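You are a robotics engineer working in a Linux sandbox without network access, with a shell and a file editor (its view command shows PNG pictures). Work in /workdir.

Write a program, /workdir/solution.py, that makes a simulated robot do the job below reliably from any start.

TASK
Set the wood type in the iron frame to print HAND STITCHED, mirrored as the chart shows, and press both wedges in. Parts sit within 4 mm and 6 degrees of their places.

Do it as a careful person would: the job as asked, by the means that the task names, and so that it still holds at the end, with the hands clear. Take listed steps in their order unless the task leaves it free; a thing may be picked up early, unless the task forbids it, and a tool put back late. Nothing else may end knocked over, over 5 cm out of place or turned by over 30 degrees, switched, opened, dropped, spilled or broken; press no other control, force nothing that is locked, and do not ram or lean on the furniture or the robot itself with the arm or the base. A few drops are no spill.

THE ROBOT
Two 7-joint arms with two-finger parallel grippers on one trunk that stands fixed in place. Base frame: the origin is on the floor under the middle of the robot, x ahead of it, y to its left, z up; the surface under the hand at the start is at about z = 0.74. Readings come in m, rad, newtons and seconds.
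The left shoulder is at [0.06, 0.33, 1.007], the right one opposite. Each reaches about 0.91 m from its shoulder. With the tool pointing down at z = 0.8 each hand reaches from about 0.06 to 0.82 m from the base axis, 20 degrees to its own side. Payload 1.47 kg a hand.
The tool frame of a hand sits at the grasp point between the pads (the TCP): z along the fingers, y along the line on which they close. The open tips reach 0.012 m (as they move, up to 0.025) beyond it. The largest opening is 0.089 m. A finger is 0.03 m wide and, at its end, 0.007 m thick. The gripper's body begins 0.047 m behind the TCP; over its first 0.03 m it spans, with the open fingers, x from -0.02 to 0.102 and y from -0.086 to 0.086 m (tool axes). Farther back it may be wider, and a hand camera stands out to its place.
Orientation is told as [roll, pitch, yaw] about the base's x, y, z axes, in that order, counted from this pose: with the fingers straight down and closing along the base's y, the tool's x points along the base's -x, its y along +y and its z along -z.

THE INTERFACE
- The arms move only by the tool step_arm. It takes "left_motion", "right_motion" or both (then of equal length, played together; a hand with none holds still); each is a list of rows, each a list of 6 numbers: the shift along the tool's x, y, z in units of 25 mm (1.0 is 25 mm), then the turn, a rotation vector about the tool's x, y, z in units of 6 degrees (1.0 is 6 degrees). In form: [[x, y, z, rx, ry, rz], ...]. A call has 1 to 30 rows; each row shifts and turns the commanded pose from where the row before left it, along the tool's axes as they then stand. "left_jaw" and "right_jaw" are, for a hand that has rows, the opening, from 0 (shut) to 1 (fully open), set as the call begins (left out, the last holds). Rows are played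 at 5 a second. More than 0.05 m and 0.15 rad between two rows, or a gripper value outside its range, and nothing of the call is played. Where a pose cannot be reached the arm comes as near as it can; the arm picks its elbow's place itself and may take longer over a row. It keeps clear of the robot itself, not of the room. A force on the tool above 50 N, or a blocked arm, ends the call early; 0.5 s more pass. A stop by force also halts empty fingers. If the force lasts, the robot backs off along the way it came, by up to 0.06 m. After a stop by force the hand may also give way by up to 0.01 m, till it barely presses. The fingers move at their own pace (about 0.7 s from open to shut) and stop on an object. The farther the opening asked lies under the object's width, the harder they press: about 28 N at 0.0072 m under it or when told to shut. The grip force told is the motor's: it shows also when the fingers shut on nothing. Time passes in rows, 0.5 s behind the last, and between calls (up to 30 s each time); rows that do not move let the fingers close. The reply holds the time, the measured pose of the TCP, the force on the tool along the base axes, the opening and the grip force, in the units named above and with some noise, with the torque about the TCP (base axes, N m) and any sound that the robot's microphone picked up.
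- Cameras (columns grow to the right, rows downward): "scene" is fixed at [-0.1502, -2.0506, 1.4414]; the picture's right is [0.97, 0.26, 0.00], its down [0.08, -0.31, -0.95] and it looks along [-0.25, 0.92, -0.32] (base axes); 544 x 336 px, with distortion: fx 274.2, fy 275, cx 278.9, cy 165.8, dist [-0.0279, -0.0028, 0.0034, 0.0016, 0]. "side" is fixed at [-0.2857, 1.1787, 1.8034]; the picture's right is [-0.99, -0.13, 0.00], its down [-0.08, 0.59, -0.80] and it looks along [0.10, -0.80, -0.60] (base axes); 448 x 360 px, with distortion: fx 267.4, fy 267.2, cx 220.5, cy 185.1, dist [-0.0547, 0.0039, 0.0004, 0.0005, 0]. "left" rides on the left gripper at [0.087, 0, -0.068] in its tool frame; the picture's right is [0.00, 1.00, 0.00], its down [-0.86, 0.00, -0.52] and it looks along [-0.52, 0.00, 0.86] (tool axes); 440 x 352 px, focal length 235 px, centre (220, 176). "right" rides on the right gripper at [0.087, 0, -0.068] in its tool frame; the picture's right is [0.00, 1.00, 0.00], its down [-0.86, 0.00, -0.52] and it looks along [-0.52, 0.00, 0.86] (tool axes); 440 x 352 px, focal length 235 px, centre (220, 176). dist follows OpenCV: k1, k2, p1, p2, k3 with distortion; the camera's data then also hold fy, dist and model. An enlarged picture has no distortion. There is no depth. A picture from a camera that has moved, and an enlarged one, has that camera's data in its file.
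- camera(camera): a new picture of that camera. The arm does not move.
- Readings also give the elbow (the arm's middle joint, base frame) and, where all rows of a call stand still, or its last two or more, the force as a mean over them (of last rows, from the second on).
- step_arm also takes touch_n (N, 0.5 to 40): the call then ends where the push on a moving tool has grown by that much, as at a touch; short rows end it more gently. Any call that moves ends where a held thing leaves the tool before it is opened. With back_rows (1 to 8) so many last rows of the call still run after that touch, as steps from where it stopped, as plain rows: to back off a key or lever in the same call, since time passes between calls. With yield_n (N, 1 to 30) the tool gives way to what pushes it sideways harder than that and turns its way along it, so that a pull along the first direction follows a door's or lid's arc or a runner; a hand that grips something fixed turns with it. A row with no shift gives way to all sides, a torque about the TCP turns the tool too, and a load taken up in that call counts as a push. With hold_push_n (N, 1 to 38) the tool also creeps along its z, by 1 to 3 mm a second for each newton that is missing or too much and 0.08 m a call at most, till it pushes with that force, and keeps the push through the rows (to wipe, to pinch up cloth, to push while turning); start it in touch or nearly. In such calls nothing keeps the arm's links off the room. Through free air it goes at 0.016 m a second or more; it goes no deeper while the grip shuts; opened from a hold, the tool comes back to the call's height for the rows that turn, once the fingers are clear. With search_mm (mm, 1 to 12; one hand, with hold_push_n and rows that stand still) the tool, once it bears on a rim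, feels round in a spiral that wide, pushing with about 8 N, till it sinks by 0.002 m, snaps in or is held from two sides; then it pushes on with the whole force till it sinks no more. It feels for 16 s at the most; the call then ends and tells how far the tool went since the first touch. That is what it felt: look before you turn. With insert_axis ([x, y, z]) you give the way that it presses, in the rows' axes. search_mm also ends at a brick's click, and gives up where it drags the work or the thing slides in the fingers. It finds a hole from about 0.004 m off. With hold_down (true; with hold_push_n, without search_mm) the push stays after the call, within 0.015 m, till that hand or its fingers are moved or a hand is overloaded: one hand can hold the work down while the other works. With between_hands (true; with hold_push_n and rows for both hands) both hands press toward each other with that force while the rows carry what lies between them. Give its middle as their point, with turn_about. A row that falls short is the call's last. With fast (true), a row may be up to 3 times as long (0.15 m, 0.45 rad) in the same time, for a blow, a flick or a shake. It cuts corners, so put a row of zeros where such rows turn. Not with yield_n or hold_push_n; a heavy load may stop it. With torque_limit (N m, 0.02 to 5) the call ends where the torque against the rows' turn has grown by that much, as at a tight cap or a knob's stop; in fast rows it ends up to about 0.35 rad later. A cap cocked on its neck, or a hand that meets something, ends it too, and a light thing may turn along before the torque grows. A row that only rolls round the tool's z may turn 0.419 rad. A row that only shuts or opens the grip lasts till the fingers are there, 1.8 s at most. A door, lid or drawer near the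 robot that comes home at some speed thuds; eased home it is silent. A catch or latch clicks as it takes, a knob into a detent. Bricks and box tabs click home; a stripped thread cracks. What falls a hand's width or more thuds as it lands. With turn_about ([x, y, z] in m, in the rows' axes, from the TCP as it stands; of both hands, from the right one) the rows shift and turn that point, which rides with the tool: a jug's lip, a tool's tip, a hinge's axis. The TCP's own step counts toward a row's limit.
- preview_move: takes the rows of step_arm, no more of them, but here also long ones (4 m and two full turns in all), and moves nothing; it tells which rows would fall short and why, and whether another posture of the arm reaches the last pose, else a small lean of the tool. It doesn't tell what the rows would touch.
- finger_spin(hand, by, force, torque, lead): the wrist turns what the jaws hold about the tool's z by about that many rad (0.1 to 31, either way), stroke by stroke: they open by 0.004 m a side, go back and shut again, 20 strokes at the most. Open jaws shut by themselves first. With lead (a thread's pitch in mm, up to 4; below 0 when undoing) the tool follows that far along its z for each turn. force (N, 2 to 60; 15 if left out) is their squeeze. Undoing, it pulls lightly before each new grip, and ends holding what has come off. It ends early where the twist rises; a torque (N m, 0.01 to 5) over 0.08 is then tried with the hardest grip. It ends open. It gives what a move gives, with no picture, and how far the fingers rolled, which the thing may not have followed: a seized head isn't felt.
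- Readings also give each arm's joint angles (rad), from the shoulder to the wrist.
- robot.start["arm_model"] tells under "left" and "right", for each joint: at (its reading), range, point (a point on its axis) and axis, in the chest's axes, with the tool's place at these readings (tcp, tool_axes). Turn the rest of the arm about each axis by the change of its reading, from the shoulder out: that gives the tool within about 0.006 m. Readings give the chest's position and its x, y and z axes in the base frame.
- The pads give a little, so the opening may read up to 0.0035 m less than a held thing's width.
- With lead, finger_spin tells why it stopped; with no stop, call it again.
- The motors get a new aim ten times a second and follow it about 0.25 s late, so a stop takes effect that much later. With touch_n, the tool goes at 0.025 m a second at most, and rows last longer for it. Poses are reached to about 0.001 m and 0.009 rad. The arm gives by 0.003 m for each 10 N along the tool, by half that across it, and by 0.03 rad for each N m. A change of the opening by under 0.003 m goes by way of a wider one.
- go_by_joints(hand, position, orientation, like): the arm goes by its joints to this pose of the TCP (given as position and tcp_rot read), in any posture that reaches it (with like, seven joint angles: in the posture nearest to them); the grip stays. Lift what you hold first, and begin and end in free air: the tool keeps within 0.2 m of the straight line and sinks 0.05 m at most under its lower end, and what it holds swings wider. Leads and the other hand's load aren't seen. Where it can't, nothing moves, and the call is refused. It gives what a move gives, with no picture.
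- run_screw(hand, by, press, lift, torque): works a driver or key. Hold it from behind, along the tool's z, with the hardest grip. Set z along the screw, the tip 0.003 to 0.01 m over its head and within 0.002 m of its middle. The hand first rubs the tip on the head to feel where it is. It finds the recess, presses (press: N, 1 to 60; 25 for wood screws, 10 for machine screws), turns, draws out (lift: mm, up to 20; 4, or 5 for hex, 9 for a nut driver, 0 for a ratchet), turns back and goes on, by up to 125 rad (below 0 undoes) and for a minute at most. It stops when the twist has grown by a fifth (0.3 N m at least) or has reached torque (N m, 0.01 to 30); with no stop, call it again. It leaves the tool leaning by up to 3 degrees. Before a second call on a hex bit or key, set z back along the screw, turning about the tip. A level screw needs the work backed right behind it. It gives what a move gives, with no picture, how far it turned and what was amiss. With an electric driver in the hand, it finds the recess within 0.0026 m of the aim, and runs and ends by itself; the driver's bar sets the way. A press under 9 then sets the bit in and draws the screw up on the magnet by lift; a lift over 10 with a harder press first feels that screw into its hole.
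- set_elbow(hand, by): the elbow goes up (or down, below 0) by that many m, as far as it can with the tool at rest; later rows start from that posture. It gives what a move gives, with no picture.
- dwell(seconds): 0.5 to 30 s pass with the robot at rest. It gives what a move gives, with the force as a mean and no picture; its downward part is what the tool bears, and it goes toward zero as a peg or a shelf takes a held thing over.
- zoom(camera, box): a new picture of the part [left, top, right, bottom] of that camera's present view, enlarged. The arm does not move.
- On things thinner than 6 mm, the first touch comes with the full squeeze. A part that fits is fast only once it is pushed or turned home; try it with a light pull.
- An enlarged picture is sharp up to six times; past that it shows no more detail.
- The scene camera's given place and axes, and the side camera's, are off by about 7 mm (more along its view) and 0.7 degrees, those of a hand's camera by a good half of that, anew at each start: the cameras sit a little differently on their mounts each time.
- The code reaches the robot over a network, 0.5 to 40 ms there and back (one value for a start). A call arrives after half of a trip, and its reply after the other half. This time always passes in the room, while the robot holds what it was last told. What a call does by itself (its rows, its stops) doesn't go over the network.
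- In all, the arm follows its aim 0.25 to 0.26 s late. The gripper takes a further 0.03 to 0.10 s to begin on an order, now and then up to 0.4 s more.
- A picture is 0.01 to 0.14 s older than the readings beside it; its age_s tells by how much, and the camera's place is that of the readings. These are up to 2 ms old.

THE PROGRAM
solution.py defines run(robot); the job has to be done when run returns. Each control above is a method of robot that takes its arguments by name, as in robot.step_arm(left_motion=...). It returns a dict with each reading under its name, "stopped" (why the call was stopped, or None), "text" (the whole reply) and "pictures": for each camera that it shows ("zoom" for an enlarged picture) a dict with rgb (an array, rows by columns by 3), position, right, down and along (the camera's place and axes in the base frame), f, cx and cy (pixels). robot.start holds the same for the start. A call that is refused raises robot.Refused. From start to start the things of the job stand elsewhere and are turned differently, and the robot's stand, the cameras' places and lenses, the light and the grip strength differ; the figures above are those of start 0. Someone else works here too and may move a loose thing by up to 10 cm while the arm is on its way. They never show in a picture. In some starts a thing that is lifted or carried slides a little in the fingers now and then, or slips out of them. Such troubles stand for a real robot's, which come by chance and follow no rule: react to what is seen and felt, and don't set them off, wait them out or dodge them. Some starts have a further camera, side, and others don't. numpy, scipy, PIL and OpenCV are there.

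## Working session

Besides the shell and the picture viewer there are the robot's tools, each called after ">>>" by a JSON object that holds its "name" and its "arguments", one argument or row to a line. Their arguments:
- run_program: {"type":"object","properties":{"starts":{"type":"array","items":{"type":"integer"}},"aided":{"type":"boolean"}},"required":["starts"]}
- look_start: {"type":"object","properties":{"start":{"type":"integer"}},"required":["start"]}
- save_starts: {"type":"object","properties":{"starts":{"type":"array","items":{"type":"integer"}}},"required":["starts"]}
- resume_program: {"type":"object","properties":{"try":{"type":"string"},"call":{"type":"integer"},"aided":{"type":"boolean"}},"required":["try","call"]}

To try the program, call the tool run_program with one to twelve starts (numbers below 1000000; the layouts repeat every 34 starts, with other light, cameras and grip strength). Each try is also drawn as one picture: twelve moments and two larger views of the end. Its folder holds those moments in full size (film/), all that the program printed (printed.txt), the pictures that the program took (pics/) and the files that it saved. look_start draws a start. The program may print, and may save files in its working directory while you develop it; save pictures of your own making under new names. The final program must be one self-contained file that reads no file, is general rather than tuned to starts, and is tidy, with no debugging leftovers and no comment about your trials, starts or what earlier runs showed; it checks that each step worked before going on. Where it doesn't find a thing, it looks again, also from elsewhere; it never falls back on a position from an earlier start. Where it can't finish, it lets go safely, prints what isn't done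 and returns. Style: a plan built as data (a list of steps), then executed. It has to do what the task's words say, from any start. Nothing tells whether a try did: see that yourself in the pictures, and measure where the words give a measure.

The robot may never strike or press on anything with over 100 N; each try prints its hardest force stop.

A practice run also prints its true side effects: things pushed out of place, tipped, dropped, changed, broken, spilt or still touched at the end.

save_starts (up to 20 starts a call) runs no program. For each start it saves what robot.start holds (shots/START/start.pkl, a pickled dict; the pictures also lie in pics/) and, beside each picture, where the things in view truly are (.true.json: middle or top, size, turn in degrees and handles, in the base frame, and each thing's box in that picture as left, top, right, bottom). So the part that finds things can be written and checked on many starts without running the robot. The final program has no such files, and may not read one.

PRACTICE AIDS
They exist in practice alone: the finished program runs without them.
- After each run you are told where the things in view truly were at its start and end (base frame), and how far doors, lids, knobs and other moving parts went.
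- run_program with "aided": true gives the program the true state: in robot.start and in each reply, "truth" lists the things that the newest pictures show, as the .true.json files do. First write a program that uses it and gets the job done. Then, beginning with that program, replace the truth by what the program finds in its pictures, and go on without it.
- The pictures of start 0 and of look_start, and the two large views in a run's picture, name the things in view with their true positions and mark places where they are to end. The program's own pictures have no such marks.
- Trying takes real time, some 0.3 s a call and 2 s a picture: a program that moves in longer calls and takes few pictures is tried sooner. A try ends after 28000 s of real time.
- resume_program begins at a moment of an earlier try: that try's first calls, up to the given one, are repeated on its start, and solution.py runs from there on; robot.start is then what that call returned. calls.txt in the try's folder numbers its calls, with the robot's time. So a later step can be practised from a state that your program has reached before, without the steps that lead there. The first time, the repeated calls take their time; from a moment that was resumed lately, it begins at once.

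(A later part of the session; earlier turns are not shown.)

View /workdir/v/a.png

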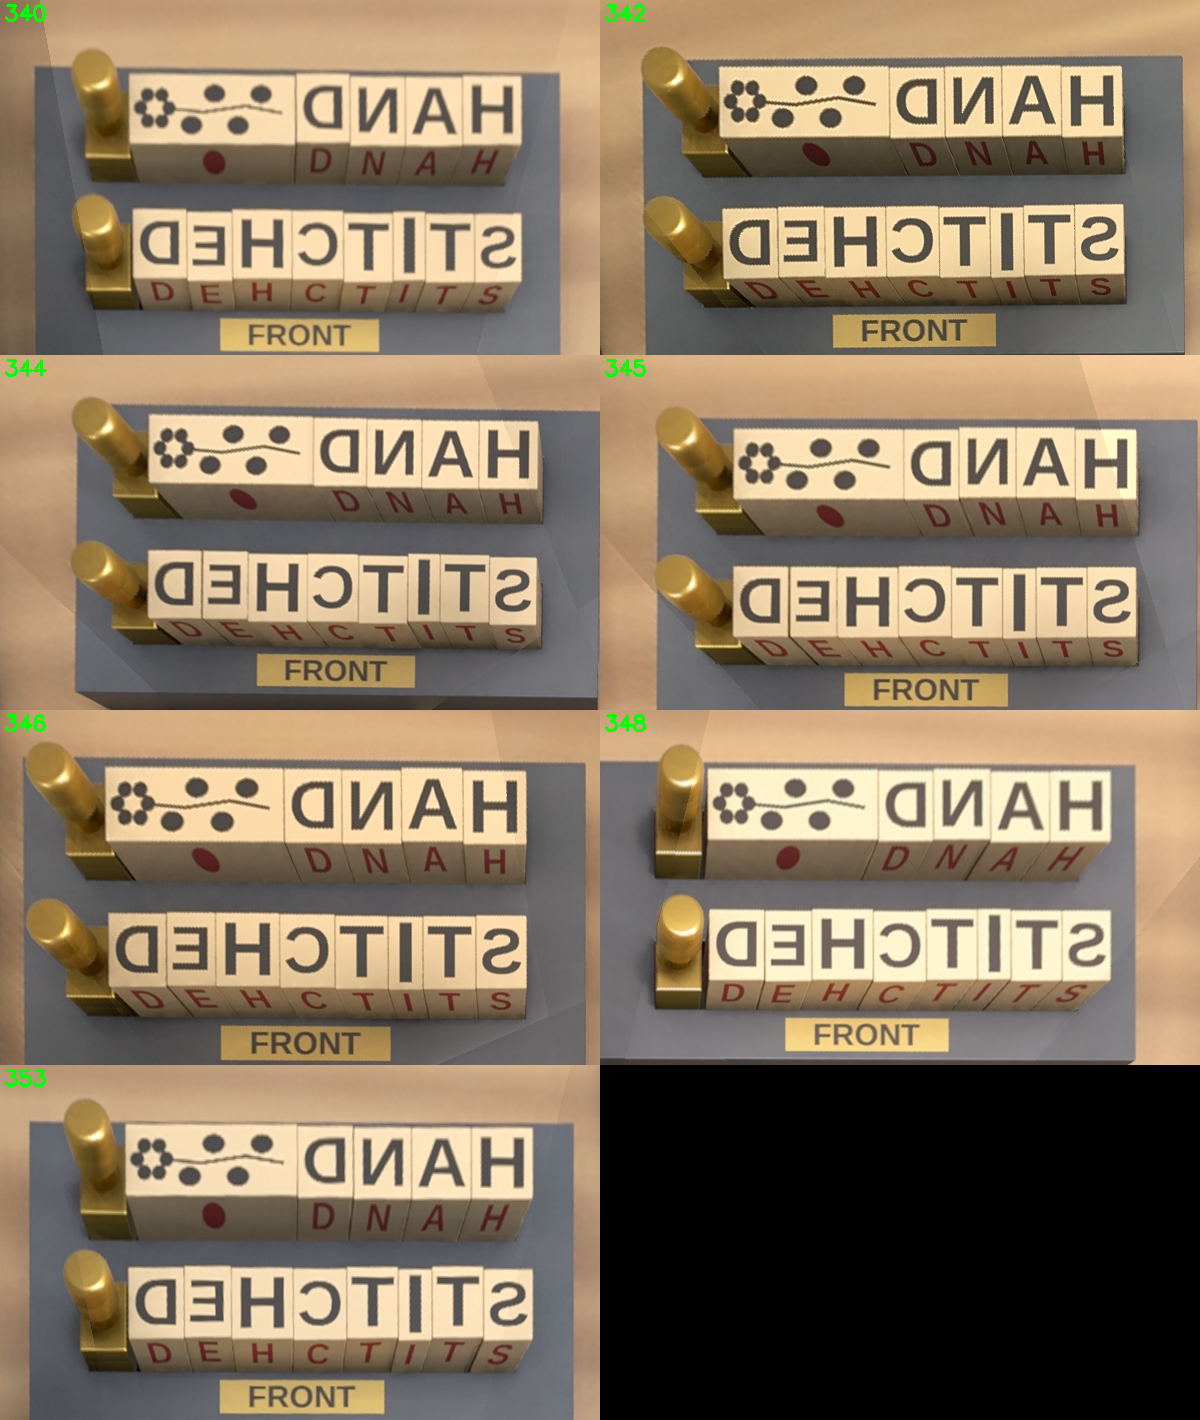

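```bash
cd /workdir; rm -rf runs/029_*/pics
```

```text
(no output)
```

>>> {"name": "run_program", "arguments": {
  "starts": [375,377,381,383,384,385,386]
}}

```text
start 375: the program ran to its end; ended at 880 s after 815 calls; force stops 0; side effects: none; picture: runs/030_start375/film.png
truly, at the start (base frame, m): iron type frame middle [0.655, 0.03, 0.748], turned -90.0 degrees; letter h block middle [0.541, 0.397, 0.768], turned -179.0 degrees; letter a block middle [0.695, 0.349, 0.768], turned 21.0 degrees; letter n block middle [0.773, -0.023, 0.752], turned 171.0 degrees; letter d block middle [0.736, 0.082, 0.752], turned 45.0 degrees; sprig block middle [0.585, 0.015, 0.763], turned -19.0 degrees; letter s block middle [0.666, -0.206, 0.768], turned 93.0 degrees; letter t block middle [0.522, -0.011, 0.752], turned 48.0 degrees; letter i block middle [0.626, 0.274, 0.768], turned -16.0 degrees; letter t block middle [0.576, 0.067, 0.752], turned -97.0 degrees; letter c block middle [0.726, -0.006, 0.749], turned -59.0 degrees; letter h block middle [0.56, -0.03, 0.752], turned -176.0 degrees; letter e block middle [0.644, 0.149, 0.752], turned -146.0 degrees; letter d block middle [0.811, 0.249, 0.752], turned 167.0 degrees; brass wedge middle [0.649, -0.252, 0.773], turned -103.0 degrees; brass wedge middle [0.474, -0.335, 0.757], turned 175.0 degrees
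truly, at the end (base frame, m): iron type frame middle [0.655, 0.03, 0.748], turned -90.0 degrees; letter h block middle [0.631, 0.044, 0.759], turned -90.0 degrees; letter a block middle [0.679, -0.017, 0.759], turned -90.0 degrees; letter n block middle [0.679, 0.003, 0.759], turned -90.0 degrees; letter d block middle [0.631, 0.08, 0.759], turned -90.0 degrees; sprig block middle [0.679, 0.061, 0.759], turned -90.0 degrees; letter s block middle [0.631, -0.039, 0.759], turned -90.0 degrees; letter t block middle [0.631, -0.022, 0.759], turned -90.0 degrees; letter i block middle [0.631, -0.008, 0.759], turned -90.0 degrees; letter t block middle [0.631, 0.007, 0.759], turned -90.0 degrees; letter c block middle [0.631, 0.025, 0.759], turned -90.0 degrees; letter h block middle [0.679, -0.037, 0.759], turned -90.0 degrees; letter e block middle [0.631, 0.063, 0.759], turned -90.0 degrees; letter d block middle [0.678, 0.023, 0.759], turned -90.0 degrees; brass wedge middle [0.679, 0.1, 0.764], turned -91.0 degrees; brass wedge middle [0.631, 0.1, 0.764], turned -90.0 degrees
While trying to set wedge (place 9 from the right in the front row): the fingers stopped 0 mm apart, which does not fit wedge
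The type is set and both wedges are pressed in.

start 377: the program ran to its end; ended at 754 s after 754 calls; force stops 0; side effects: none; picture: runs/030_start377/film.png
truly, at the start (base frame, m): iron type frame middle [0.539, -0.103, 0.748], turned 13.0 degrees; letter h block middle [0.666, 0.122, 0.768], turned -61.0 degrees; letter a block middle [0.507, 0.249, 0.768], turned -84.0 degrees; letter n block middle [0.716, -0.384, 0.752], turned 18.0 degrees; letter d block middle [0.436, 0.295, 0.768], turned -113.0 degrees; sprig block middle [0.429, -0.191, 0.752], turned 120.0 degrees; letter s block middle [0.668, -0.181, 0.752], turned 45.0 degrees; letter t block middle [0.427, -0.041, 0.749], turned -77.0 degrees; letter i block middle [0.515, -0.059, 0.769], turned -106.0 degrees; letter t block middle [0.505, -0.297, 0.768], turned 14.0 degrees; letter c block middle [0.616, 0.027, 0.752], turned -165.0 degrees; letter h block middle [0.706, 0.076, 0.752], turned -131.0 degrees; letter e block middle [0.611, 0.184, 0.768], turned -143.0 degrees; letter d block middle [0.712, 0.32, 0.752], turned -91.0 degrees; brass wedge middle [0.57, -0.128, 0.762], turned -163.0 degrees; brass wedge middle [0.412, -0.398, 0.773], turned 150.0 degrees
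truly, at the end (base frame, m): iron type frame middle [0.539, -0.103, 0.748], turned 13.0 degrees; letter h block middle [0.599, -0.064, 0.759], turned 13.0 degrees; letter a block middle [0.579, -0.07, 0.759], turned 13.0 degrees; letter n block middle [0.559, -0.074, 0.759], turned 13.0 degrees; letter d block middle [0.54, -0.078, 0.759], turned 13.0 degrees; sprig block middle [0.503, -0.087, 0.759], turned 13.0 degrees; letter t block middle [0.567, -0.121, 0.759], turned 13.0 degrees; letter i block middle [0.581, -0.118, 0.759], turned 13.0 degrees; letter c block middle [0.549, -0.125, 0.759], turned 13.0 degrees; letter h block middle [0.53, -0.13, 0.759], turned 13.0 degrees; letter e block middle [0.512, -0.134, 0.759], turned 13.0 degrees; letter d block middle [0.495, -0.138, 0.759], turned 13.0 degrees; brass wedge middle [0.465, -0.096, 0.764], turned -167.0 degrees; brass wedge middle [0.476, -0.143, 0.764], turned -167.0 degrees; wedge parts board middle [0.539, -0.361, 0.75], turned -87.0 degrees; letter r block middle [0.627, -0.427, 0.768], turned -87.0 degrees
The type is set and both wedges are pressed in.

start 381: the program ran to its end; ended at 627 s after 650 calls; force stops 0; side effects: none; picture: runs/030_start381/film.png
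truly, at the start (base frame, m): iron type frame middle [0.605, 0.03, 0.748], turned -90.0 degrees; letter h block middle [0.43, 0.124, 0.752], turned 179.0 degrees; letter a block middle [0.695, 0.087, 0.752], turned -28.0 degrees; letter n block middle [0.711, -0.053, 0.752], turned 95.0 degrees; letter d block middle [0.684, 0.39, 0.768], turned 159.0 degrees; sprig block middle [0.683, -0.274, 0.768], turned -110.0 degrees; letter s block middle [0.462, -0.228, 0.768], turned -46.0 degrees; letter t block middle [0.545, -0.089, 0.752], turned 8.0 degrees; letter i block middle [0.54, 0.138, 0.752], turned -34.0 degrees; letter t block middle [0.463, -0.422, 0.752], turned 89.0 degrees; letter c block middle [0.486, 0.076, 0.752], turned -92.0 degrees; letter h block middle [0.435, -0.035, 0.752], turned -132.0 degrees; letter e block middle [0.705, 0.454, 0.752], turned 153.0 degrees; letter d block middle [0.48, 0.008, 0.752], turned -132.0 degrees; brass wedge middle [0.527, 0.04, 0.757], turned -143.0 degrees; brass wedge middle [0.631, -0.279, 0.773], turned 61.0 degrees
truly, at the end (base frame, m): iron type frame middle [0.605, 0.03, 0.748], turned -90.0 degrees; letter h block middle [0.581, 0.044, 0.759], turned -90.0 degrees; letter a block middle [0.629, -0.017, 0.759], turned -90.0 degrees; letter n block middle [0.629, 0.003, 0.759], turned -90.0 degrees; letter d block middle [0.581, 0.081, 0.759], turned -90.0 degrees; sprig block middle [0.629, 0.061, 0.759], turned -90.0 degrees; letter s block middle [0.581, -0.039, 0.759], turned -90.0 degrees; letter t block middle [0.581, -0.022, 0.759], turned -90.0 degrees; letter i block middle [0.581, -0.008, 0.759], turned -90.0 degrees; letter t block middle [0.581, 0.007, 0.759], turned -90.0 degrees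; letter c block middle [0.581, 0.025, 0.759], turned -90.0 degrees; letter h block middle [0.629, -0.037, 0.759], turned -90.0 degrees; letter e block middle [0.581, 0.063, 0.759], turned -90.0 degrees; letter d block middle [0.629, 0.023, 0.759], turned -90.0 degrees; brass wedge middle [0.629, 0.1, 0.764], turned 90.0 degrees; brass wedge middle [0.581, 0.1, 0.764], turned 90.0 degrees
The type is set and both wedges are pressed in.

start 383: the program ran to its end; ended at 878 s after 849 calls; force stops 0; side effects: none; picture: runs/030_start383/film.png
truly, at the start (base frame, m): iron type frame middle [0.599, 0.021, 0.748], turned -92.0 degrees; letter h block middle [0.576, 0.062, 0.763], turned 84.0 degrees; letter a block middle [0.748, 0.331, 0.768], turned 150.0 degrees; letter n block middle [0.754, 0.068, 0.752], turned -159.0 degrees; letter d block middle [0.504, 0.076, 0.752], turned -72.0 degrees; sprig block middle [0.544, 0.138, 0.752], turned -165.0 degrees; letter s block middle [0.636, -0.123, 0.748], turned 119.0 degrees; letter t block middle [0.434, -0.029, 0.752], turned 26.0 degrees; letter i block middle [0.451, 0.09, 0.752], turned -30.0 degrees; letter t block middle [0.687, 0.01, 0.752], turned 178.0 degrees; letter c block middle [0.575, -0.025, 0.761], turned -1.0 degrees; letter h block middle [0.511, 0.457, 0.752], turned -88.0 degrees; letter e block middle [0.63, 0.242, 0.768], turned 167.0 degrees; letter d block middle [0.69, 0.05, 0.752], turned -66.0 degrees; brass wedge middle [0.593, -0.118, 0.748], turned 86.0 degrees; brass wedge middle [0.492, -0.024, 0.757], turned 171.0 degrees
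truly, at the end (base frame, m): iron type frame middle [0.599, 0.021, 0.748], turned -92.0 degrees; letter h block middle [0.576, 0.037, 0.759], turned -93.0 degrees; letter a block middle [0.621, -0.026, 0.759], turned -92.0 degrees; letter n block middle [0.622, -0.006, 0.759], turned -92.0 degrees; letter d block middle [0.623, 0.013, 0.759], turned -92.0 degrees; sprig block middle [0.625, 0.051, 0.759], turned -92.0 degrees; letter s block middle [0.573, -0.047, 0.759], turned -92.0 degrees; letter t block middle [0.574, -0.03, 0.759], turned -92.0 degrees; letter i block middle [0.574, -0.015, 0.759], turned -92.0 degrees; letter t block middle [0.574, -0.001, 0.759], turned -92.0 degrees; letter c block middle [0.575, 0.017, 0.759], turned -93.0 degrees; letter h block middle [0.621, -0.047, 0.759], turned -92.0 degrees; letter e block middle [0.577, 0.055, 0.759], turned -93.0 degrees; letter d block middle [0.578, 0.073, 0.759], turned -93.0 degrees; brass wedge middle [0.578, 0.092, 0.764], turned -92.0 degrees; brass wedge middle [0.626, 0.09, 0.764], turned -92.0 degrees
While trying to set D (place 4 from the right in the back row): D slipped out of the fingers
While trying to set sprig (place 5 from the right in the back row): the fingers stopped 0 mm apart, which does not fit sprig
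The type is set and both wedges are pressed in.

start 384: the program ran to its end; ended at 871 s after 843 calls; force stops 0; side effects: none; picture: runs/030_start384/film.png
truly, at the start (base frame, m): iron type frame middle [0.643, 0.062, 0.748], turned -89.0 degrees; letter h block middle [0.473, 0.291, 0.752], turned -174.0 degrees; letter a block middle [0.459, 0.447, 0.75], turned -28.0 degrees; letter n block middle [0.805, -0.147, 0.768], turned -169.0 degrees; letter d block middle [0.617, 0.275, 0.768], turned -18.0 degrees; sprig block middle [0.741, -0.006, 0.752], turned 123.0 degrees; letter s block middle [0.473, -0.065, 0.752], turned -76.0 degrees; letter t block middle [0.554, -0.04, 0.752], turned -29.0 degrees; letter i block middle [0.62, 0.156, 0.769], turned 106.0 degrees; letter t block middle [0.667, 0.035, 0.764], turned -64.0 degrees; letter c block middle [0.553, 0.11, 0.752], turned 32.0 degrees; letter h block middle [0.483, 0.353, 0.752], turned 129.0 degrees; letter e block middle [0.764, 0.304, 0.768], turned -54.0 degrees; letter d block middle [0.621, 0.044, 0.761], turned -1.0 degrees; brass wedge middle [0.518, 0.002, 0.757], turned 178.0 degrees; brass wedge middle [0.481, -0.027, 0.757], turned 17.0 degrees
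truly, at the end (base frame, m): iron type frame middle [0.643, 0.062, 0.748], turned -89.0 degrees; letter h block middle [0.668, -0.005, 0.759], turned -89.0 degrees; letter a block middle [0.667, 0.016, 0.759], turned -89.0 degrees; letter n block middle [0.667, 0.036, 0.759], turned -89.0 degrees; letter d block middle [0.618, 0.112, 0.759], turned -89.0 degrees; sprig block middle [0.666, 0.094, 0.759], turned -89.0 degrees; letter s block middle [0.619, -0.008, 0.759], turned -89.0 degrees; letter t block middle [0.618, 0.039, 0.759], turned -89.0 degrees; letter i block middle [0.619, 0.024, 0.759], turned -89.0 degrees; letter t block middle [0.619, 0.01, 0.759], turned -89.0 degrees; letter c block middle [0.618, 0.056, 0.759], turned -89.0 degrees; letter h block middle [0.619, 0.076, 0.759], turned -89.0 degrees; letter e block middle [0.618, 0.095, 0.759], turned -89.0 degrees; letter d block middle [0.667, 0.055, 0.759], turned -89.0 degrees; brass wedge middle [0.618, 0.132, 0.764], turned 91.0 degrees; brass wedge middle [0.666, 0.132, 0.764], turned 91.0 degrees
While trying to set A (place 2 from the right in the back row): the left hand finds no way aside
While trying to set wedge (place 9 from the right in the front row): wedge slipped out of the fingers
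The type is set and both wedges are pressed in.

start 385: the program ran to its end; ended at 873 s after 820 calls; force stops 0; side effects: none; picture: runs/030_start385/film.png
truly, at the start (base frame, m): iron type frame middle [0.605, 0.03, 0.748], turned -90.0 degrees; letter h block middle [0.619, 0.3, 0.768], turned 150.0 degrees; letter a block middle [0.764, 0.365, 0.752], turned -32.0 degrees; letter n block middle [0.628, 0.027, 0.764], turned -115.0 degrees; letter d block middle [0.628, 0.211, 0.768], turned 31.0 degrees; sprig block middle [0.726, 0.041, 0.752], turned 2.0 degrees; letter s block middle [0.527, 0.147, 0.752], turned 111.0 degrees; letter t block middle [0.666, -0.099, 0.752], turned -28.0 degrees; letter i block middle [0.526, 0.089, 0.746], turned -156.0 degrees; letter t block middle [0.511, 0.058, 0.752], turned 104.0 degrees; letter c block middle [0.652, 0.081, 0.769], turned 11.0 degrees; letter h block middle [0.623, -0.041, 0.769], turned 42.0 degrees; letter e block middle [0.471, 0.153, 0.748], turned -113.0 degrees; letter d block middle [0.58, 0.0, 0.769], turned -120.0 degrees; brass wedge middle [0.584, -0.258, 0.773], turned -109.0 degrees; brass wedge middle [0.506, -0.255, 0.773], turned 67.0 degrees
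truly, at the end (base frame, m): iron type frame middle [0.605, 0.03, 0.748], turned -90.0 degrees; letter h block middle [0.581, 0.044, 0.759], turned -90.0 degrees; letter a block middle [0.629, -0.017, 0.759], turned -90.0 degrees; letter n block middle [0.629, 0.003, 0.759], turned -90.0 degrees; letter d block middle [0.581, 0.08, 0.759], turned -90.0 degrees; sprig block middle [0.628, 0.061, 0.759], turned -90.0 degrees; letter s block middle [0.581, -0.039, 0.759], turned -90.0 degrees; letter t block middle [0.581, 0.007, 0.759], turned -90.0 degrees; letter i block middle [0.581, -0.008, 0.759], turned -90.0 degrees; letter t block middle [0.581, -0.022, 0.759], turned -90.0 degrees; letter c block middle [0.581, 0.025, 0.759], turned -90.0 degrees; letter h block middle [0.629, -0.037, 0.759], turned -90.0 degrees; letter e block middle [0.58, 0.063, 0.759], turned -90.0 degrees; letter d block middle [0.629, 0.023, 0.759], turned -90.0 degrees; brass wedge middle [0.581, 0.1, 0.764], turned -89.0 degrees; brass wedge middle [0.629, 0.1, 0.764], turned -90.0 degrees
The type is set and both wedges are pressed in.

start 386: the program ran to its end; ended at 790 s after 795 calls; force stops 0; side effects: none; picture: runs/030_start386/film.png
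truly, at the start (base frame, m): iron type frame middle [0.587, -0.013, 0.748], turned -83.0 degrees; letter h block middle [0.701, 0.31, 0.768], turned -173.0 degrees; letter a block middle [0.478, 0.324, 0.768], turned -129.0 degrees; letter n block middle [0.604, 0.049, 0.763], turned -88.0 degrees; letter d block middle [0.708, 0.194, 0.768], turned -170.0 degrees; sprig block middle [0.743, -0.063, 0.752], turned -148.0 degrees; letter s block middle [0.618, -0.327, 0.768], turned -100.0 degrees; letter t block middle [0.512, -0.33, 0.768], turned 82.0 degrees; letter i block middle [0.651, 0.118, 0.752], turned -109.0 degrees; letter t block middle [0.5, -0.215, 0.768], turned 71.0 degrees; letter c block middle [0.559, 0.278, 0.768], turned 171.0 degrees; letter h block middle [0.541, -0.145, 0.752], turned 57.0 degrees; letter e block middle [0.561, 0.004, 0.759], turned -167.0 degrees; letter d block middle [0.543, 0.409, 0.752], turned 83.0 degrees; brass wedge middle [0.741, -0.25, 0.773], turned 58.0 degrees; brass wedge middle [0.595, -0.449, 0.748], turned 134.0 degrees
truly, at the end (base frame, m): iron type frame middle [0.586, -0.014, 0.748], turned -83.0 degrees; letter h block middle [0.618, -0.077, 0.759], turned -83.0 degrees; sprig block middle [0.606, 0.02, 0.759], turned -84.0 degrees; letter s block middle [0.571, -0.086, 0.759], turned -83.0 degrees; letter t block middle [0.569, -0.068, 0.759], turned -83.0 degrees; letter i block middle [0.567, -0.054, 0.759], turned -83.0 degrees; letter t block middle [0.565, -0.04, 0.759], turned -83.0 degrees; letter c block middle [0.563, -0.022, 0.759], turned -83.0 degrees; letter h block middle [0.561, -0.002, 0.759], turned -83.0 degrees; letter e block middle [0.558, 0.016, 0.759], turned -83.0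 degrees; letter d block middle [0.556, 0.033, 0.759], turned -83.0 degrees; brass wedge middle [0.601, 0.059, 0.764], turned 97.0 degrees; brass wedge middle [0.554, 0.053, 0.764], turned -83.0 degrees; wedge parts board middle [0.617, -0.301, 0.75], turned -88.0 degrees; letter k block middle [0.52, 0.185, 0.768], turned -90.0 degrees; wood type board middle [0.595, 0.255, 0.75], turned -90.0 degrees
While trying to set wedge (place 9 from the right in the front row): wedge slipped out of the fingers
The type is set and both wedges are pressed in.
```

```bash
cd /workdir; python dev/last.py 030 375:.655,.03,-90 377:.539,-.103,13 381:.605,.03,-90 383:.599,.021,-92 384:.643,.062,-89 385:.605,.03,-90 386:.586,-.014,-83
```

```text
(no output)
```

View /workdir/v/a.png

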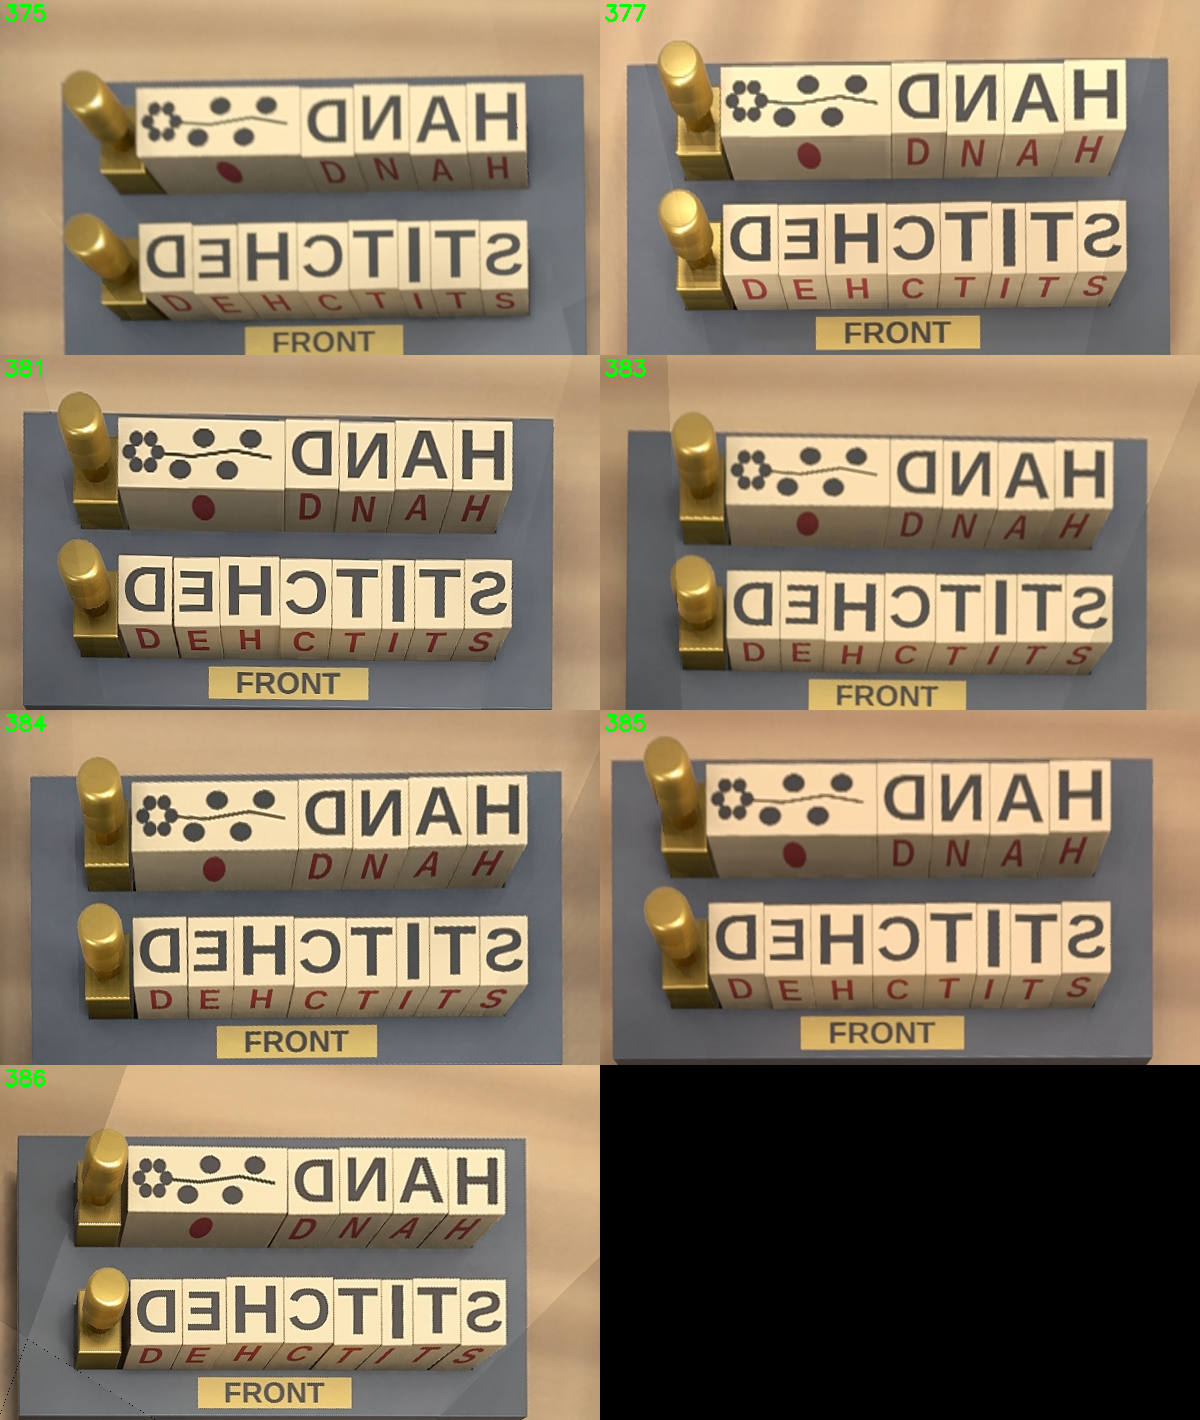

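```bash
cd /workdir; rm -rf runs/030_*/pics
```

```text
(no output)
```

>>> {"name": "run_program", "arguments": {
  "starts": [390,391,395,396,397,398,399]
}}

```text
start 390: the program ran to its end; ended at 1184 s after 1175 calls; force stops 0; side effects: none; picture: runs/031_start390/film.png
truly, at the start (base frame, m): iron type frame middle [0.505, 0.08, 0.748], turned -90.0 degrees; letter h block middle [0.683, 0.293, 0.75], turned 77.0 degrees; letter a block middle [0.574, 0.204, 0.752], turned 43.0 degrees; letter n block middle [0.431, -0.33, 0.752], turned 17.0 degrees; letter d block middle [0.403, 0.146, 0.752], turned 98.0 degrees; sprig block middle [0.489, 0.017, 0.769], turned -19.0 degrees; letter s block middle [0.654, 0.015, 0.752], turned 44.0 degrees; letter t block middle [0.445, -0.052, 0.752], turned 175.0 degrees; letter i block middle [0.419, 0.212, 0.746], turned -37.0 degrees; letter t block middle [0.497, -0.246, 0.768], turned -170.0 degrees; letter c block middle [0.539, 0.453, 0.768], turned -11.0 degrees; letter h block middle [0.499, -0.034, 0.752], turned 88.0 degrees; letter e block middle [0.56, 0.274, 0.768], turned -84.0 degrees; letter d block middle [0.479, 0.119, 0.761], turned -176.0 degrees; brass wedge middle [0.513, -0.334, 0.757], turned -90.0 degrees; brass wedge middle [0.327, -0.255, 0.757], turned 21.0 degrees
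truly, at the end (base frame, m): iron type frame middle [0.505, 0.08, 0.748], turned -90.0 degrees; letter h block middle [0.481, 0.094, 0.759], turned -90.0 degrees; letter a block middle [0.529, 0.033, 0.759], turned -90.0 degrees; letter n block middle [0.529, 0.053, 0.759], turned -90.0 degrees; letter d block middle [0.481, 0.13, 0.759], turned -90.0 degrees; sprig block middle [0.529, 0.111, 0.759], turned -90.0 degrees; letter s block middle [0.482, 0.011, 0.759], turned -90.0 degrees; letter t block middle [0.481, 0.057, 0.759], turned -90.0 degrees; letter i block middle [0.481, 0.042, 0.759], turned -90.0 degrees; letter t block middle [0.481, 0.028, 0.759], turned -90.0 degrees; letter c block middle [0.481, 0.075, 0.759], turned -90.0 degrees; letter h block middle [0.529, 0.013, 0.759], turned -90.0 degrees; letter e block middle [0.481, 0.113, 0.759], turned -90.0 degrees; letter d block middle [0.529, 0.073, 0.759], turned -90.0 degrees; brass wedge middle [0.529, 0.15, 0.764], turned 90.0 degrees; brass wedge middle [0.481, 0.15, 0.764], turned -90.0 degrees
The type is set and both wedges are pressed in.

start 391: the program ran to its end; ended at 928 s after 884 calls; force stops 0; side effects: none; picture: runs/031_start391/film.png
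truly, at the start (base frame, m): iron type frame middle [0.676, -0.032, 0.748], turned -88.0 degrees; letter h block middle [0.697, 0.065, 0.769], turned -146.0 degrees; letter a block middle [0.587, 0.358, 0.768], turned 83.0 degrees; letter n block middle [0.492, -0.139, 0.752], turned -74.0 degrees; letter d block middle [0.588, 0.123, 0.752], turned 80.0 degrees; sprig block middle [0.529, -0.453, 0.752], turned -101.0 degrees; letter s block middle [0.718, -0.039, 0.769], turned -109.0 degrees; letter t block middle [0.47, -0.21, 0.752], turned -109.0 degrees; letter i block middle [0.522, 0.191, 0.768], turned 99.0 degrees; letter t block middle [0.652, -0.092, 0.761], turned -2.0 degrees; letter h block middle [0.591, -0.087, 0.75], turned 110.0 degrees; letter e block middle [0.541, 0.349, 0.768], turned 59.0 degrees; letter d block middle [0.644, 0.276, 0.768], turned -70.0 degrees; brass wedge middle [0.639, -0.245, 0.773], turned 75.0 degrees; brass wedge middle [0.603, -0.327, 0.773], turned -100.0 degrees; letter k block middle [0.573, 0.186, 0.768], turned -94.0 degrees
truly, at the end (base frame, m): iron type frame middle [0.676, -0.032, 0.748], turned -88.0 degrees; letter h block middle [0.702, -0.098, 0.759], turned -88.0 degrees; letter a block middle [0.702, -0.078, 0.759], turned -88.0 degrees; letter n block middle [0.7, -0.058, 0.759], turned -88.0 degrees; letter d block middle [0.7, -0.038, 0.759], turned -88.0 degrees; sprig block middle [0.698, 0.0, 0.759], turned -88.0 degrees; letter h block middle [0.652, -0.018, 0.759], turned -88.0 degrees; letter e block middle [0.651, 0.0, 0.759], turned -88.0 degrees; letter d block middle [0.649, 0.018, 0.759], turned -88.0 degrees; brass wedge middle [0.649, 0.037, 0.764], turned 92.0 degrees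; brass wedge middle [0.697, 0.039, 0.764], turned 92.0 degrees; wedge parts board middle [0.645, -0.295, 0.75], turned -90.0 degrees; letter k block middle [0.573, 0.186, 0.768], turned -94.0 degrees
While trying to set I (place 3 from the right in the front row): I slipped out of the fingers
The type is set and both wedges are pressed in.

start 395: the program ran to its end; ended at 709 s after 703 calls; force stops 0; side effects: none; picture: runs/031_start395/film.png
truly, at the start (base frame, m): iron type frame middle [0.545, 0.061, 0.748], turned 17.0 degrees; letter h block middle [0.488, 0.209, 0.752], turned -107.0 degrees; letter a block middle [0.648, 0.304, 0.768], turned 88.0 degrees; letter n block middle [0.502, 0.022, 0.761], turned -73.0 degrees; letter d block middle [0.639, 0.394, 0.768], turned -46.0 degrees; sprig block middle [0.587, 0.109, 0.769], turned -33.0 degrees; letter s block middle [0.562, -0.341, 0.752], turned 155.0 degrees; letter t block middle [0.492, -0.047, 0.752], turned -158.0 degrees; letter i block middle [0.426, 0.183, 0.752], turned 41.0 degrees; letter t block middle [0.378, -0.253, 0.768], turned 89.0 degrees; letter c block middle [0.481, 0.37, 0.768], turned -141.0 degrees; letter h block middle [0.327, 0.317, 0.752], turned -160.0 degrees; letter e block middle [0.495, 0.171, 0.752], turned -88.0 degrees; letter d block middle [0.594, 0.202, 0.752], turned 151.0 degrees; brass wedge middle [0.63, -0.042, 0.757], turned -19.0 degrees; brass wedge middle [0.432, -0.104, 0.773], turned 72.0 degrees
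truly, at the end (base frame, m): iron type frame middle [0.545, 0.061, 0.748], turned 17.0 degrees; letter h block middle [0.602, 0.105, 0.759], turned 17.0 degrees; letter a block middle [0.582, 0.098, 0.759], turned 17.0 degrees; letter n block middle [0.564, 0.092, 0.759], turned 18.0 degrees; letter d block middle [0.545, 0.086, 0.759], turned 18.0 degrees; sprig block middle [0.508, 0.074, 0.759], turned 18.0 degrees; letter s block middle [0.618, 0.059, 0.759], turned 17.0 degrees; letter t block middle [0.574, 0.045, 0.759], turned 17.0 degrees; letter i block middle [0.588, 0.049, 0.759], turned 17.0 degrees; letter t block middle [0.602, 0.054, 0.759], turned 17.0 degrees; letter c block middle [0.557, 0.04, 0.759], turned 17.0 degrees; letter h block middle [0.539, 0.034, 0.759], turned 17.0 degrees; letter e block middle [0.521, 0.028, 0.759], turned 17.0 degrees; letter d block middle [0.504, 0.024, 0.759], turned 18.0 degrees; brass wedge middle [0.471, 0.063, 0.764], turned 17.0 degrees; brass wedge middle [0.486, 0.017, 0.764], turned 17.0 degrees
The type is set and both wedges are pressed in.

start 396: the program ran to its end; ended at 798 s after 752 calls; force stops 0; side effects: none; picture: runs/031_start396/film.png
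truly, at the start (base frame, m): iron type frame middle [0.644, 0.138, 0.748], turned -89.0 degrees; letter h block middle [0.474, 0.465, 0.752], turned 37.0 degrees; letter a block middle [0.816, 0.396, 0.752], turned 1.0 degrees; letter n block middle [0.732, 0.016, 0.752], turned 38.0 degrees; letter d block middle [0.758, 0.236, 0.752], turned 98.0 degrees; sprig block middle [0.623, 0.054, 0.769], turned 98.0 degrees; letter s block middle [0.478, -0.069, 0.752], turned -169.0 degrees; letter t block middle [0.611, -0.296, 0.752], turned -113.0 degrees; letter i block middle [0.623, 0.147, 0.759], turned -7.0 degrees; letter t block middle [0.549, 0.136, 0.752], turned -79.0 degrees; letter c block middle [0.597, 0.184, 0.769], turned 177.0 degrees; letter h block middle [0.673, 0.452, 0.768], turned 91.0 degrees; letter e block middle [0.544, 0.549, 0.752], turned -117.0 degrees; letter d block middle [0.576, 0.107, 0.749], turned -164.0 degrees; brass wedge middle [0.784, 0.106, 0.757], turned 156.0 degrees; brass wedge middle [0.51, -0.171, 0.773], turned -175.0 degrees
truly, at the end (base frame, m): iron type frame middle [0.644, 0.138, 0.748], turned -89.0 degrees; letter h block middle [0.619, 0.152, 0.759], turned -89.0 degrees; letter a block middle [0.669, 0.092, 0.759], turned -89.0 degrees; letter n block middle [0.668, 0.112, 0.759], turned -89.0 degrees; letter d block middle [0.668, 0.131, 0.759], turned -89.0 degrees; sprig block middle [0.667, 0.17, 0.759], turned -89.0 degrees; letter s block middle [0.621, 0.068, 0.759], turned -89.0 degrees; letter t block middle [0.62, 0.114, 0.759], turned -89.0 degrees; letter i block middle [0.62, 0.1, 0.759], turned -89.0 degrees; letter t block middle [0.621, 0.085, 0.759], turned -89.0 degrees; letter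 c block middle [0.62, 0.132, 0.759], turned -89.0 degrees; letter h block middle [0.669, 0.071, 0.759], turned -89.0 degrees; letter e block middle [0.619, 0.17, 0.759], turned -89.0 degrees; letter d block middle [0.619, 0.188, 0.759], turned -89.0 degrees; brass wedge middle [0.618, 0.207, 0.764], turned 92.0 degrees; brass wedge middle [0.666, 0.208, 0.764], turned -89.0 degrees
The type is set and both wedges are pressed in.

start 397: the program ran to its end; ended at 976 s after 926 calls; force stops 0; side effects: none; picture: runs/031_start397/film.png
truly, at the start (base frame, m): iron type frame middle [0.671, -0.006, 0.748], turned -74.0 degrees; letter h block middle [0.713, 0.308, 0.768], turned 42.0 degrees; letter a block middle [0.741, 0.218, 0.768], turned -16.0 degrees; letter n block middle [0.682, -0.336, 0.768], turned -110.0 degrees; letter d block middle [0.538, 0.029, 0.752], turned 119.0 degrees; sprig block middle [0.774, -0.044, 0.752], turned -64.0 degrees; letter s block middle [0.765, -0.346, 0.768], turned -70.0 degrees; letter t block middle [0.811, -0.136, 0.752], turned -46.0 degrees; letter i block middle [0.686, 0.2, 0.768], turned -173.0 degrees; letter t block middle [0.585, -0.248, 0.768], turned 94.0 degrees; letter c block middle [0.525, 0.218, 0.768], turned 150.0 degrees; letter h block middle [0.658, 0.116, 0.752], turned -163.0 degrees; letter e block middle [0.588, 0.302, 0.768], turned 73.0 degrees; letter d block middle [0.637, 0.017, 0.761], turned 16.0 degrees; brass wedge middle [0.492, -0.056, 0.757], turned 105.0 degrees; brass wedge middle [0.571, -0.313, 0.773], turned -135.0 degrees
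truly, at the end (base frame, m): iron type frame middle [0.671, -0.006, 0.748], turned -74.0 degrees; letter h block middle [0.712, -0.064, 0.759], turned -74.0 degrees; letter a block middle [0.707, -0.044, 0.759], turned -74.0 degrees; letter n block middle [0.701, -0.025, 0.759], turned -74.0 degrees; letter d block middle [0.634, 0.036, 0.759], turned -74.0 degrees; sprig block middle [0.686, 0.031, 0.759], turned -74.0 degrees; letter s block middle [0.666, -0.079, 0.759], turned -74.0 degrees; letter t block middle [0.654, -0.035, 0.759], turned -74.0 degrees; letter c block middle [0.649, -0.018, 0.759], turned -74.0 degrees; letter h block middle [0.644, 0.001, 0.759], turned -74.0 degrees; letter e block middle [0.639, 0.019, 0.759], turned -74.0 degrees; letter d block middle [0.696, -0.007, 0.759], turned -74.0 degrees; brass wedge middle [0.675, 0.068, 0.764], turned 106.0 degrees; wedge parts board middle [0.636, -0.338, 0.75], turned -87.0 degrees; letter k block middle [0.569, 0.195, 0.768], turned -93.0 degrees; letter r block middle [0.725, -0.403, 0.768], turned -87.0 degrees
While trying to set H (place 6 from the right in the front row): H slipped out of the fingers
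While trying to set wedge (place 6 from the right in the back row): wedge slipped out of the fingers
The type is set and both wedges are pressed in.

start 398: the program ran to its end; ended at 869 s after 787 calls; force stops 0; side effects: none; picture: runs/031_start398/film.png
truly, at the start (base frame, m): iron type frame middle [0.668, 0.008, 0.748], turned -93.0 degrees; letter h block middle [0.77, 0.361, 0.768], turned 112.0 degrees; letter a block middle [0.597, 0.299, 0.768], turned 29.0 degrees; letter n block middle [0.497, -0.048, 0.752], turned -179.0 degrees; letter d block middle [0.545, 0.448, 0.752], turned 90.0 degrees; sprig block middle [0.661, 0.063, 0.769], turned 56.0 degrees; letter s block middle [0.672, -0.339, 0.768], turned 15.0 degrees; letter t block middle [0.805, -0.044, 0.752], turned 132.0 degrees; letter i block middle [0.496, 0.071, 0.752], turned 104.0 degrees; letter t block middle [0.538, -0.207, 0.768], turned 82.0 degrees; letter c block middle [0.711, 0.027, 0.769], turned -14.0 degrees; letter h block middle [0.637, -0.088, 0.769], turned 168.0 degrees; letter e block middle [0.682, 0.165, 0.752], turned 159.0 degrees; letter d block middle [0.562, 0.151, 0.752], turned -146.0 degrees; brass wedge middle [0.63, -0.007, 0.774], turned 115.0 degrees; brass wedge middle [0.482, -0.294, 0.757], turned 4.0 degrees
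truly, at the end (base frame, m): iron type frame middle [0.668, 0.008, 0.748], turned -93.0 degrees; letter h block middle [0.645, 0.023, 0.759], turned -93.0 degrees; letter a block middle [0.689, -0.04, 0.759], turned -93.0 degrees; letter n block middle [0.69, -0.02, 0.759], turned -93.0 degrees; letter d block middle [0.647, 0.06, 0.759], turned -93.0 degrees; sprig block middle [0.693, 0.038, 0.759], turned -93.0 degrees; letter s block middle [0.64, -0.06, 0.759], turned -93.0 degrees; letter t block middle [0.643, -0.014, 0.759], turned -93.0 degrees; letter i block middle [0.642, -0.028, 0.759], turned -93.0 degrees; letter t block middle [0.641, -0.043, 0.759], turned -93.0 degrees; letter c block middle [0.644, 0.004, 0.759], turned -93.0 degrees; letter h block middle [0.688, -0.061, 0.759], turned -93.0 degrees; letter e block middle [0.645, 0.042, 0.759], turned -93.0 degrees; letter d block middle [0.692, -0.001, 0.759], turned -93.0 degrees; brass wedge middle [0.696, 0.076, 0.764], turned -93.0 degrees; brass wedge middle [0.648, 0.079, 0.764], turned -94.0 degrees
The type is set and both wedges are pressed in.

start 399: the program ran to its end; ended at 663 s after 663 calls; force stops 0; side effects: none; picture: runs/031_start399/film.png
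truly, at the start (base frame, m): iron type frame middle [0.519, 0.011, 0.748], turned 176.0 degrees; letter h block middle [0.624, 0.117, 0.752], turned 155.0 degrees; letter a block middle [0.517, 0.324, 0.768], turned 84.0 degrees; letter n block middle [0.679, -0.128, 0.752], turned -11.0 degrees; letter d block middle [0.525, 0.401, 0.752], turned -95.0 degrees; sprig block middle [0.616, 0.026, 0.769], turned -124.0 degrees; letter s block middle [0.691, -0.226, 0.768], turned -110.0 degrees; letter t block middle [0.455, -0.117, 0.752], turned 65.0 degrees; letter i block middle [0.556, 0.268, 0.768], turned -78.0 degrees; letter t block middle [0.508, -0.358, 0.768], turned 77.0 degrees; letter c block middle [0.611, 0.158, 0.768], turned -173.0 degrees; letter h block middle [0.494, -0.058, 0.752], turned 52.0 degrees; letter e block middle [0.468, 0.289, 0.768], turned -129.0 degrees; letter d block middle [0.697, -0.08, 0.752], turned -16.0 degrees; brass wedge middle [0.611, -0.459, 0.757], turned 169.0 degrees; brass wedge middle [0.541, -0.118, 0.757], turned 14.0 degrees
truly, at the end (base frame, m): iron type frame middle [0.519, 0.011, 0.748], turned 176.0 degrees; letter h block middle [0.45, -0.008, 0.759], turned 176.0 degrees; letter a block middle [0.47, -0.01, 0.759], turned 176.0 degrees; letter n block middle [0.49, -0.011, 0.759], turned 176.0 degrees; letter d block middle [0.51, -0.012, 0.759], turned 176.0 degrees; sprig block middle [0.548, -0.015, 0.759], turned 176.0 degrees; letter s block middle [0.451, 0.04, 0.759], turned 176.0 degrees; letter t block middle [0.497, 0.037, 0.759], turned 176.0 degrees; letter i block middle [0.483, 0.038, 0.759], turned 176.0 degrees; letter t block middle [0.468, 0.039, 0.759], turned 176.0 degrees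; letter c block middle [0.515, 0.036, 0.759], turned 176.0 degrees; letter h block middle [0.535, 0.034, 0.759], turned 176.0 degrees; letter e block middle [0.553, 0.033, 0.759], turned 176.0 degrees; letter d block middle [0.571, 0.031, 0.759], turned 175.0 degrees; brass wedge middle [0.59, 0.03, 0.764], turned 176.0 degrees; brass wedge middle [0.587, -0.018, 0.764], turned -5.0 degrees
The type is set and both wedges are pressed in.
```

```bash
cd /workdir; python dev/last.py 031 390:.505,.08,-90 391:.676,-.032,-88 395:.545,.061,17 396:.644,.138,-89 397:.671,-.006,-74 398:.668,.008,-93 399:.519,.011,176
```

```text
(no output)
```

View /workdir/v/a.png

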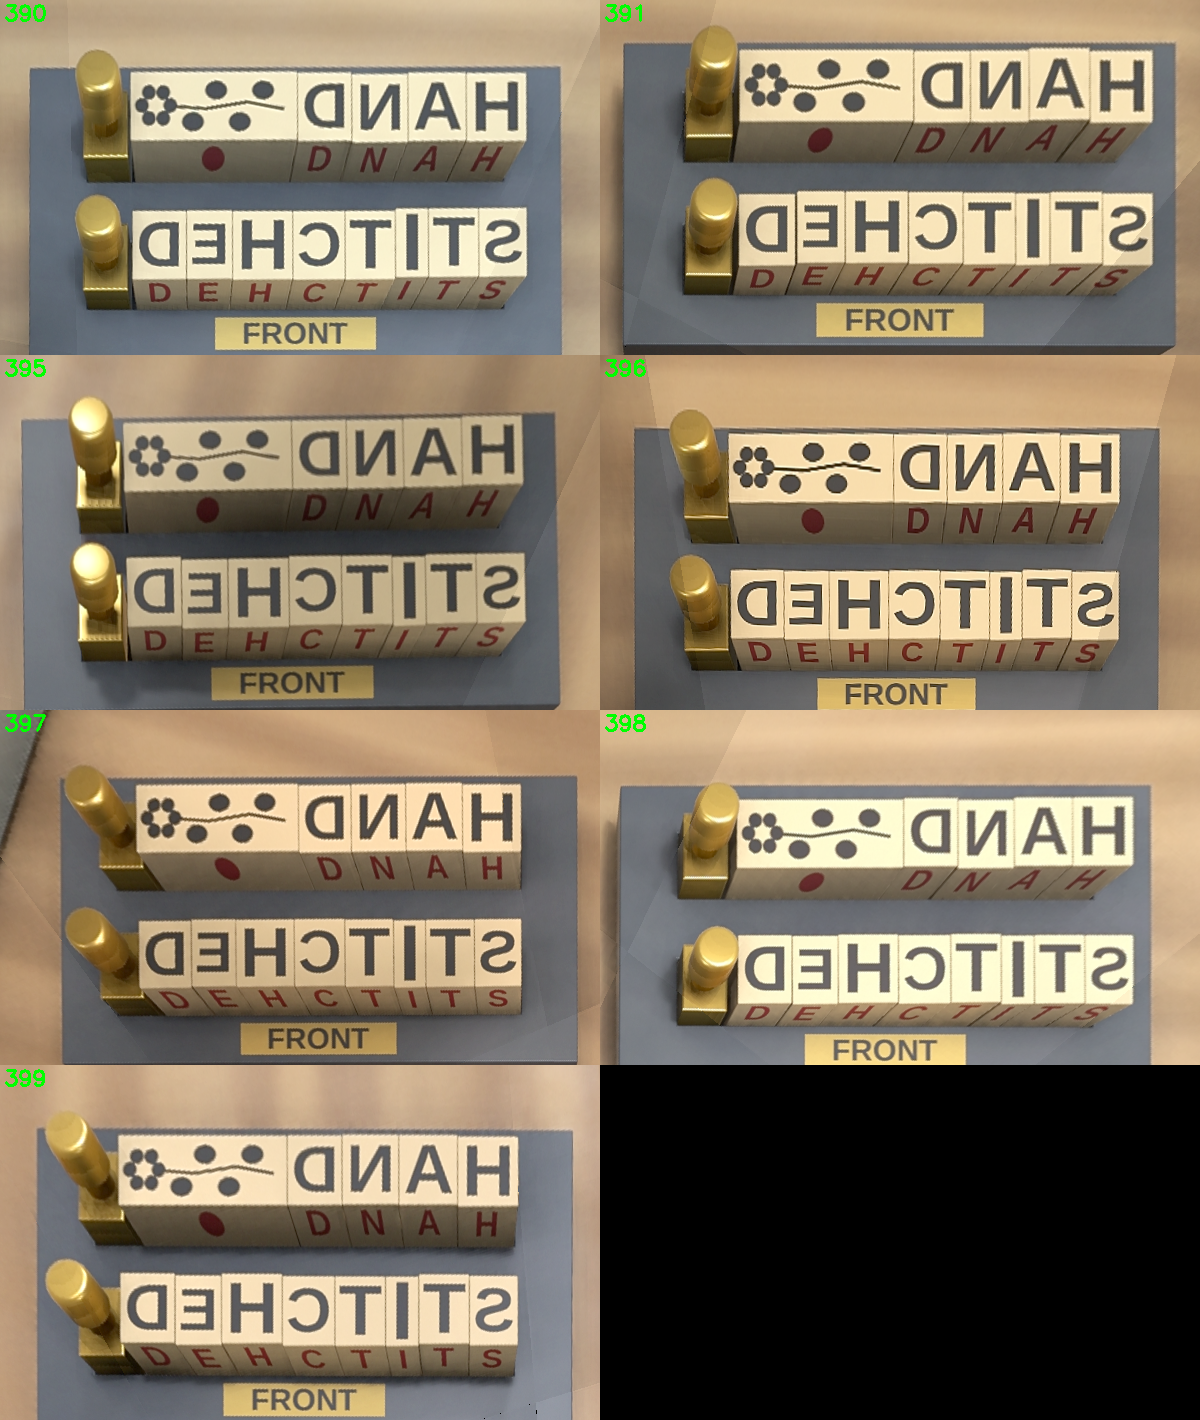

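```bash
cd /workdir; rm -rf runs/031_*/pics
```

```text
(no output)
```

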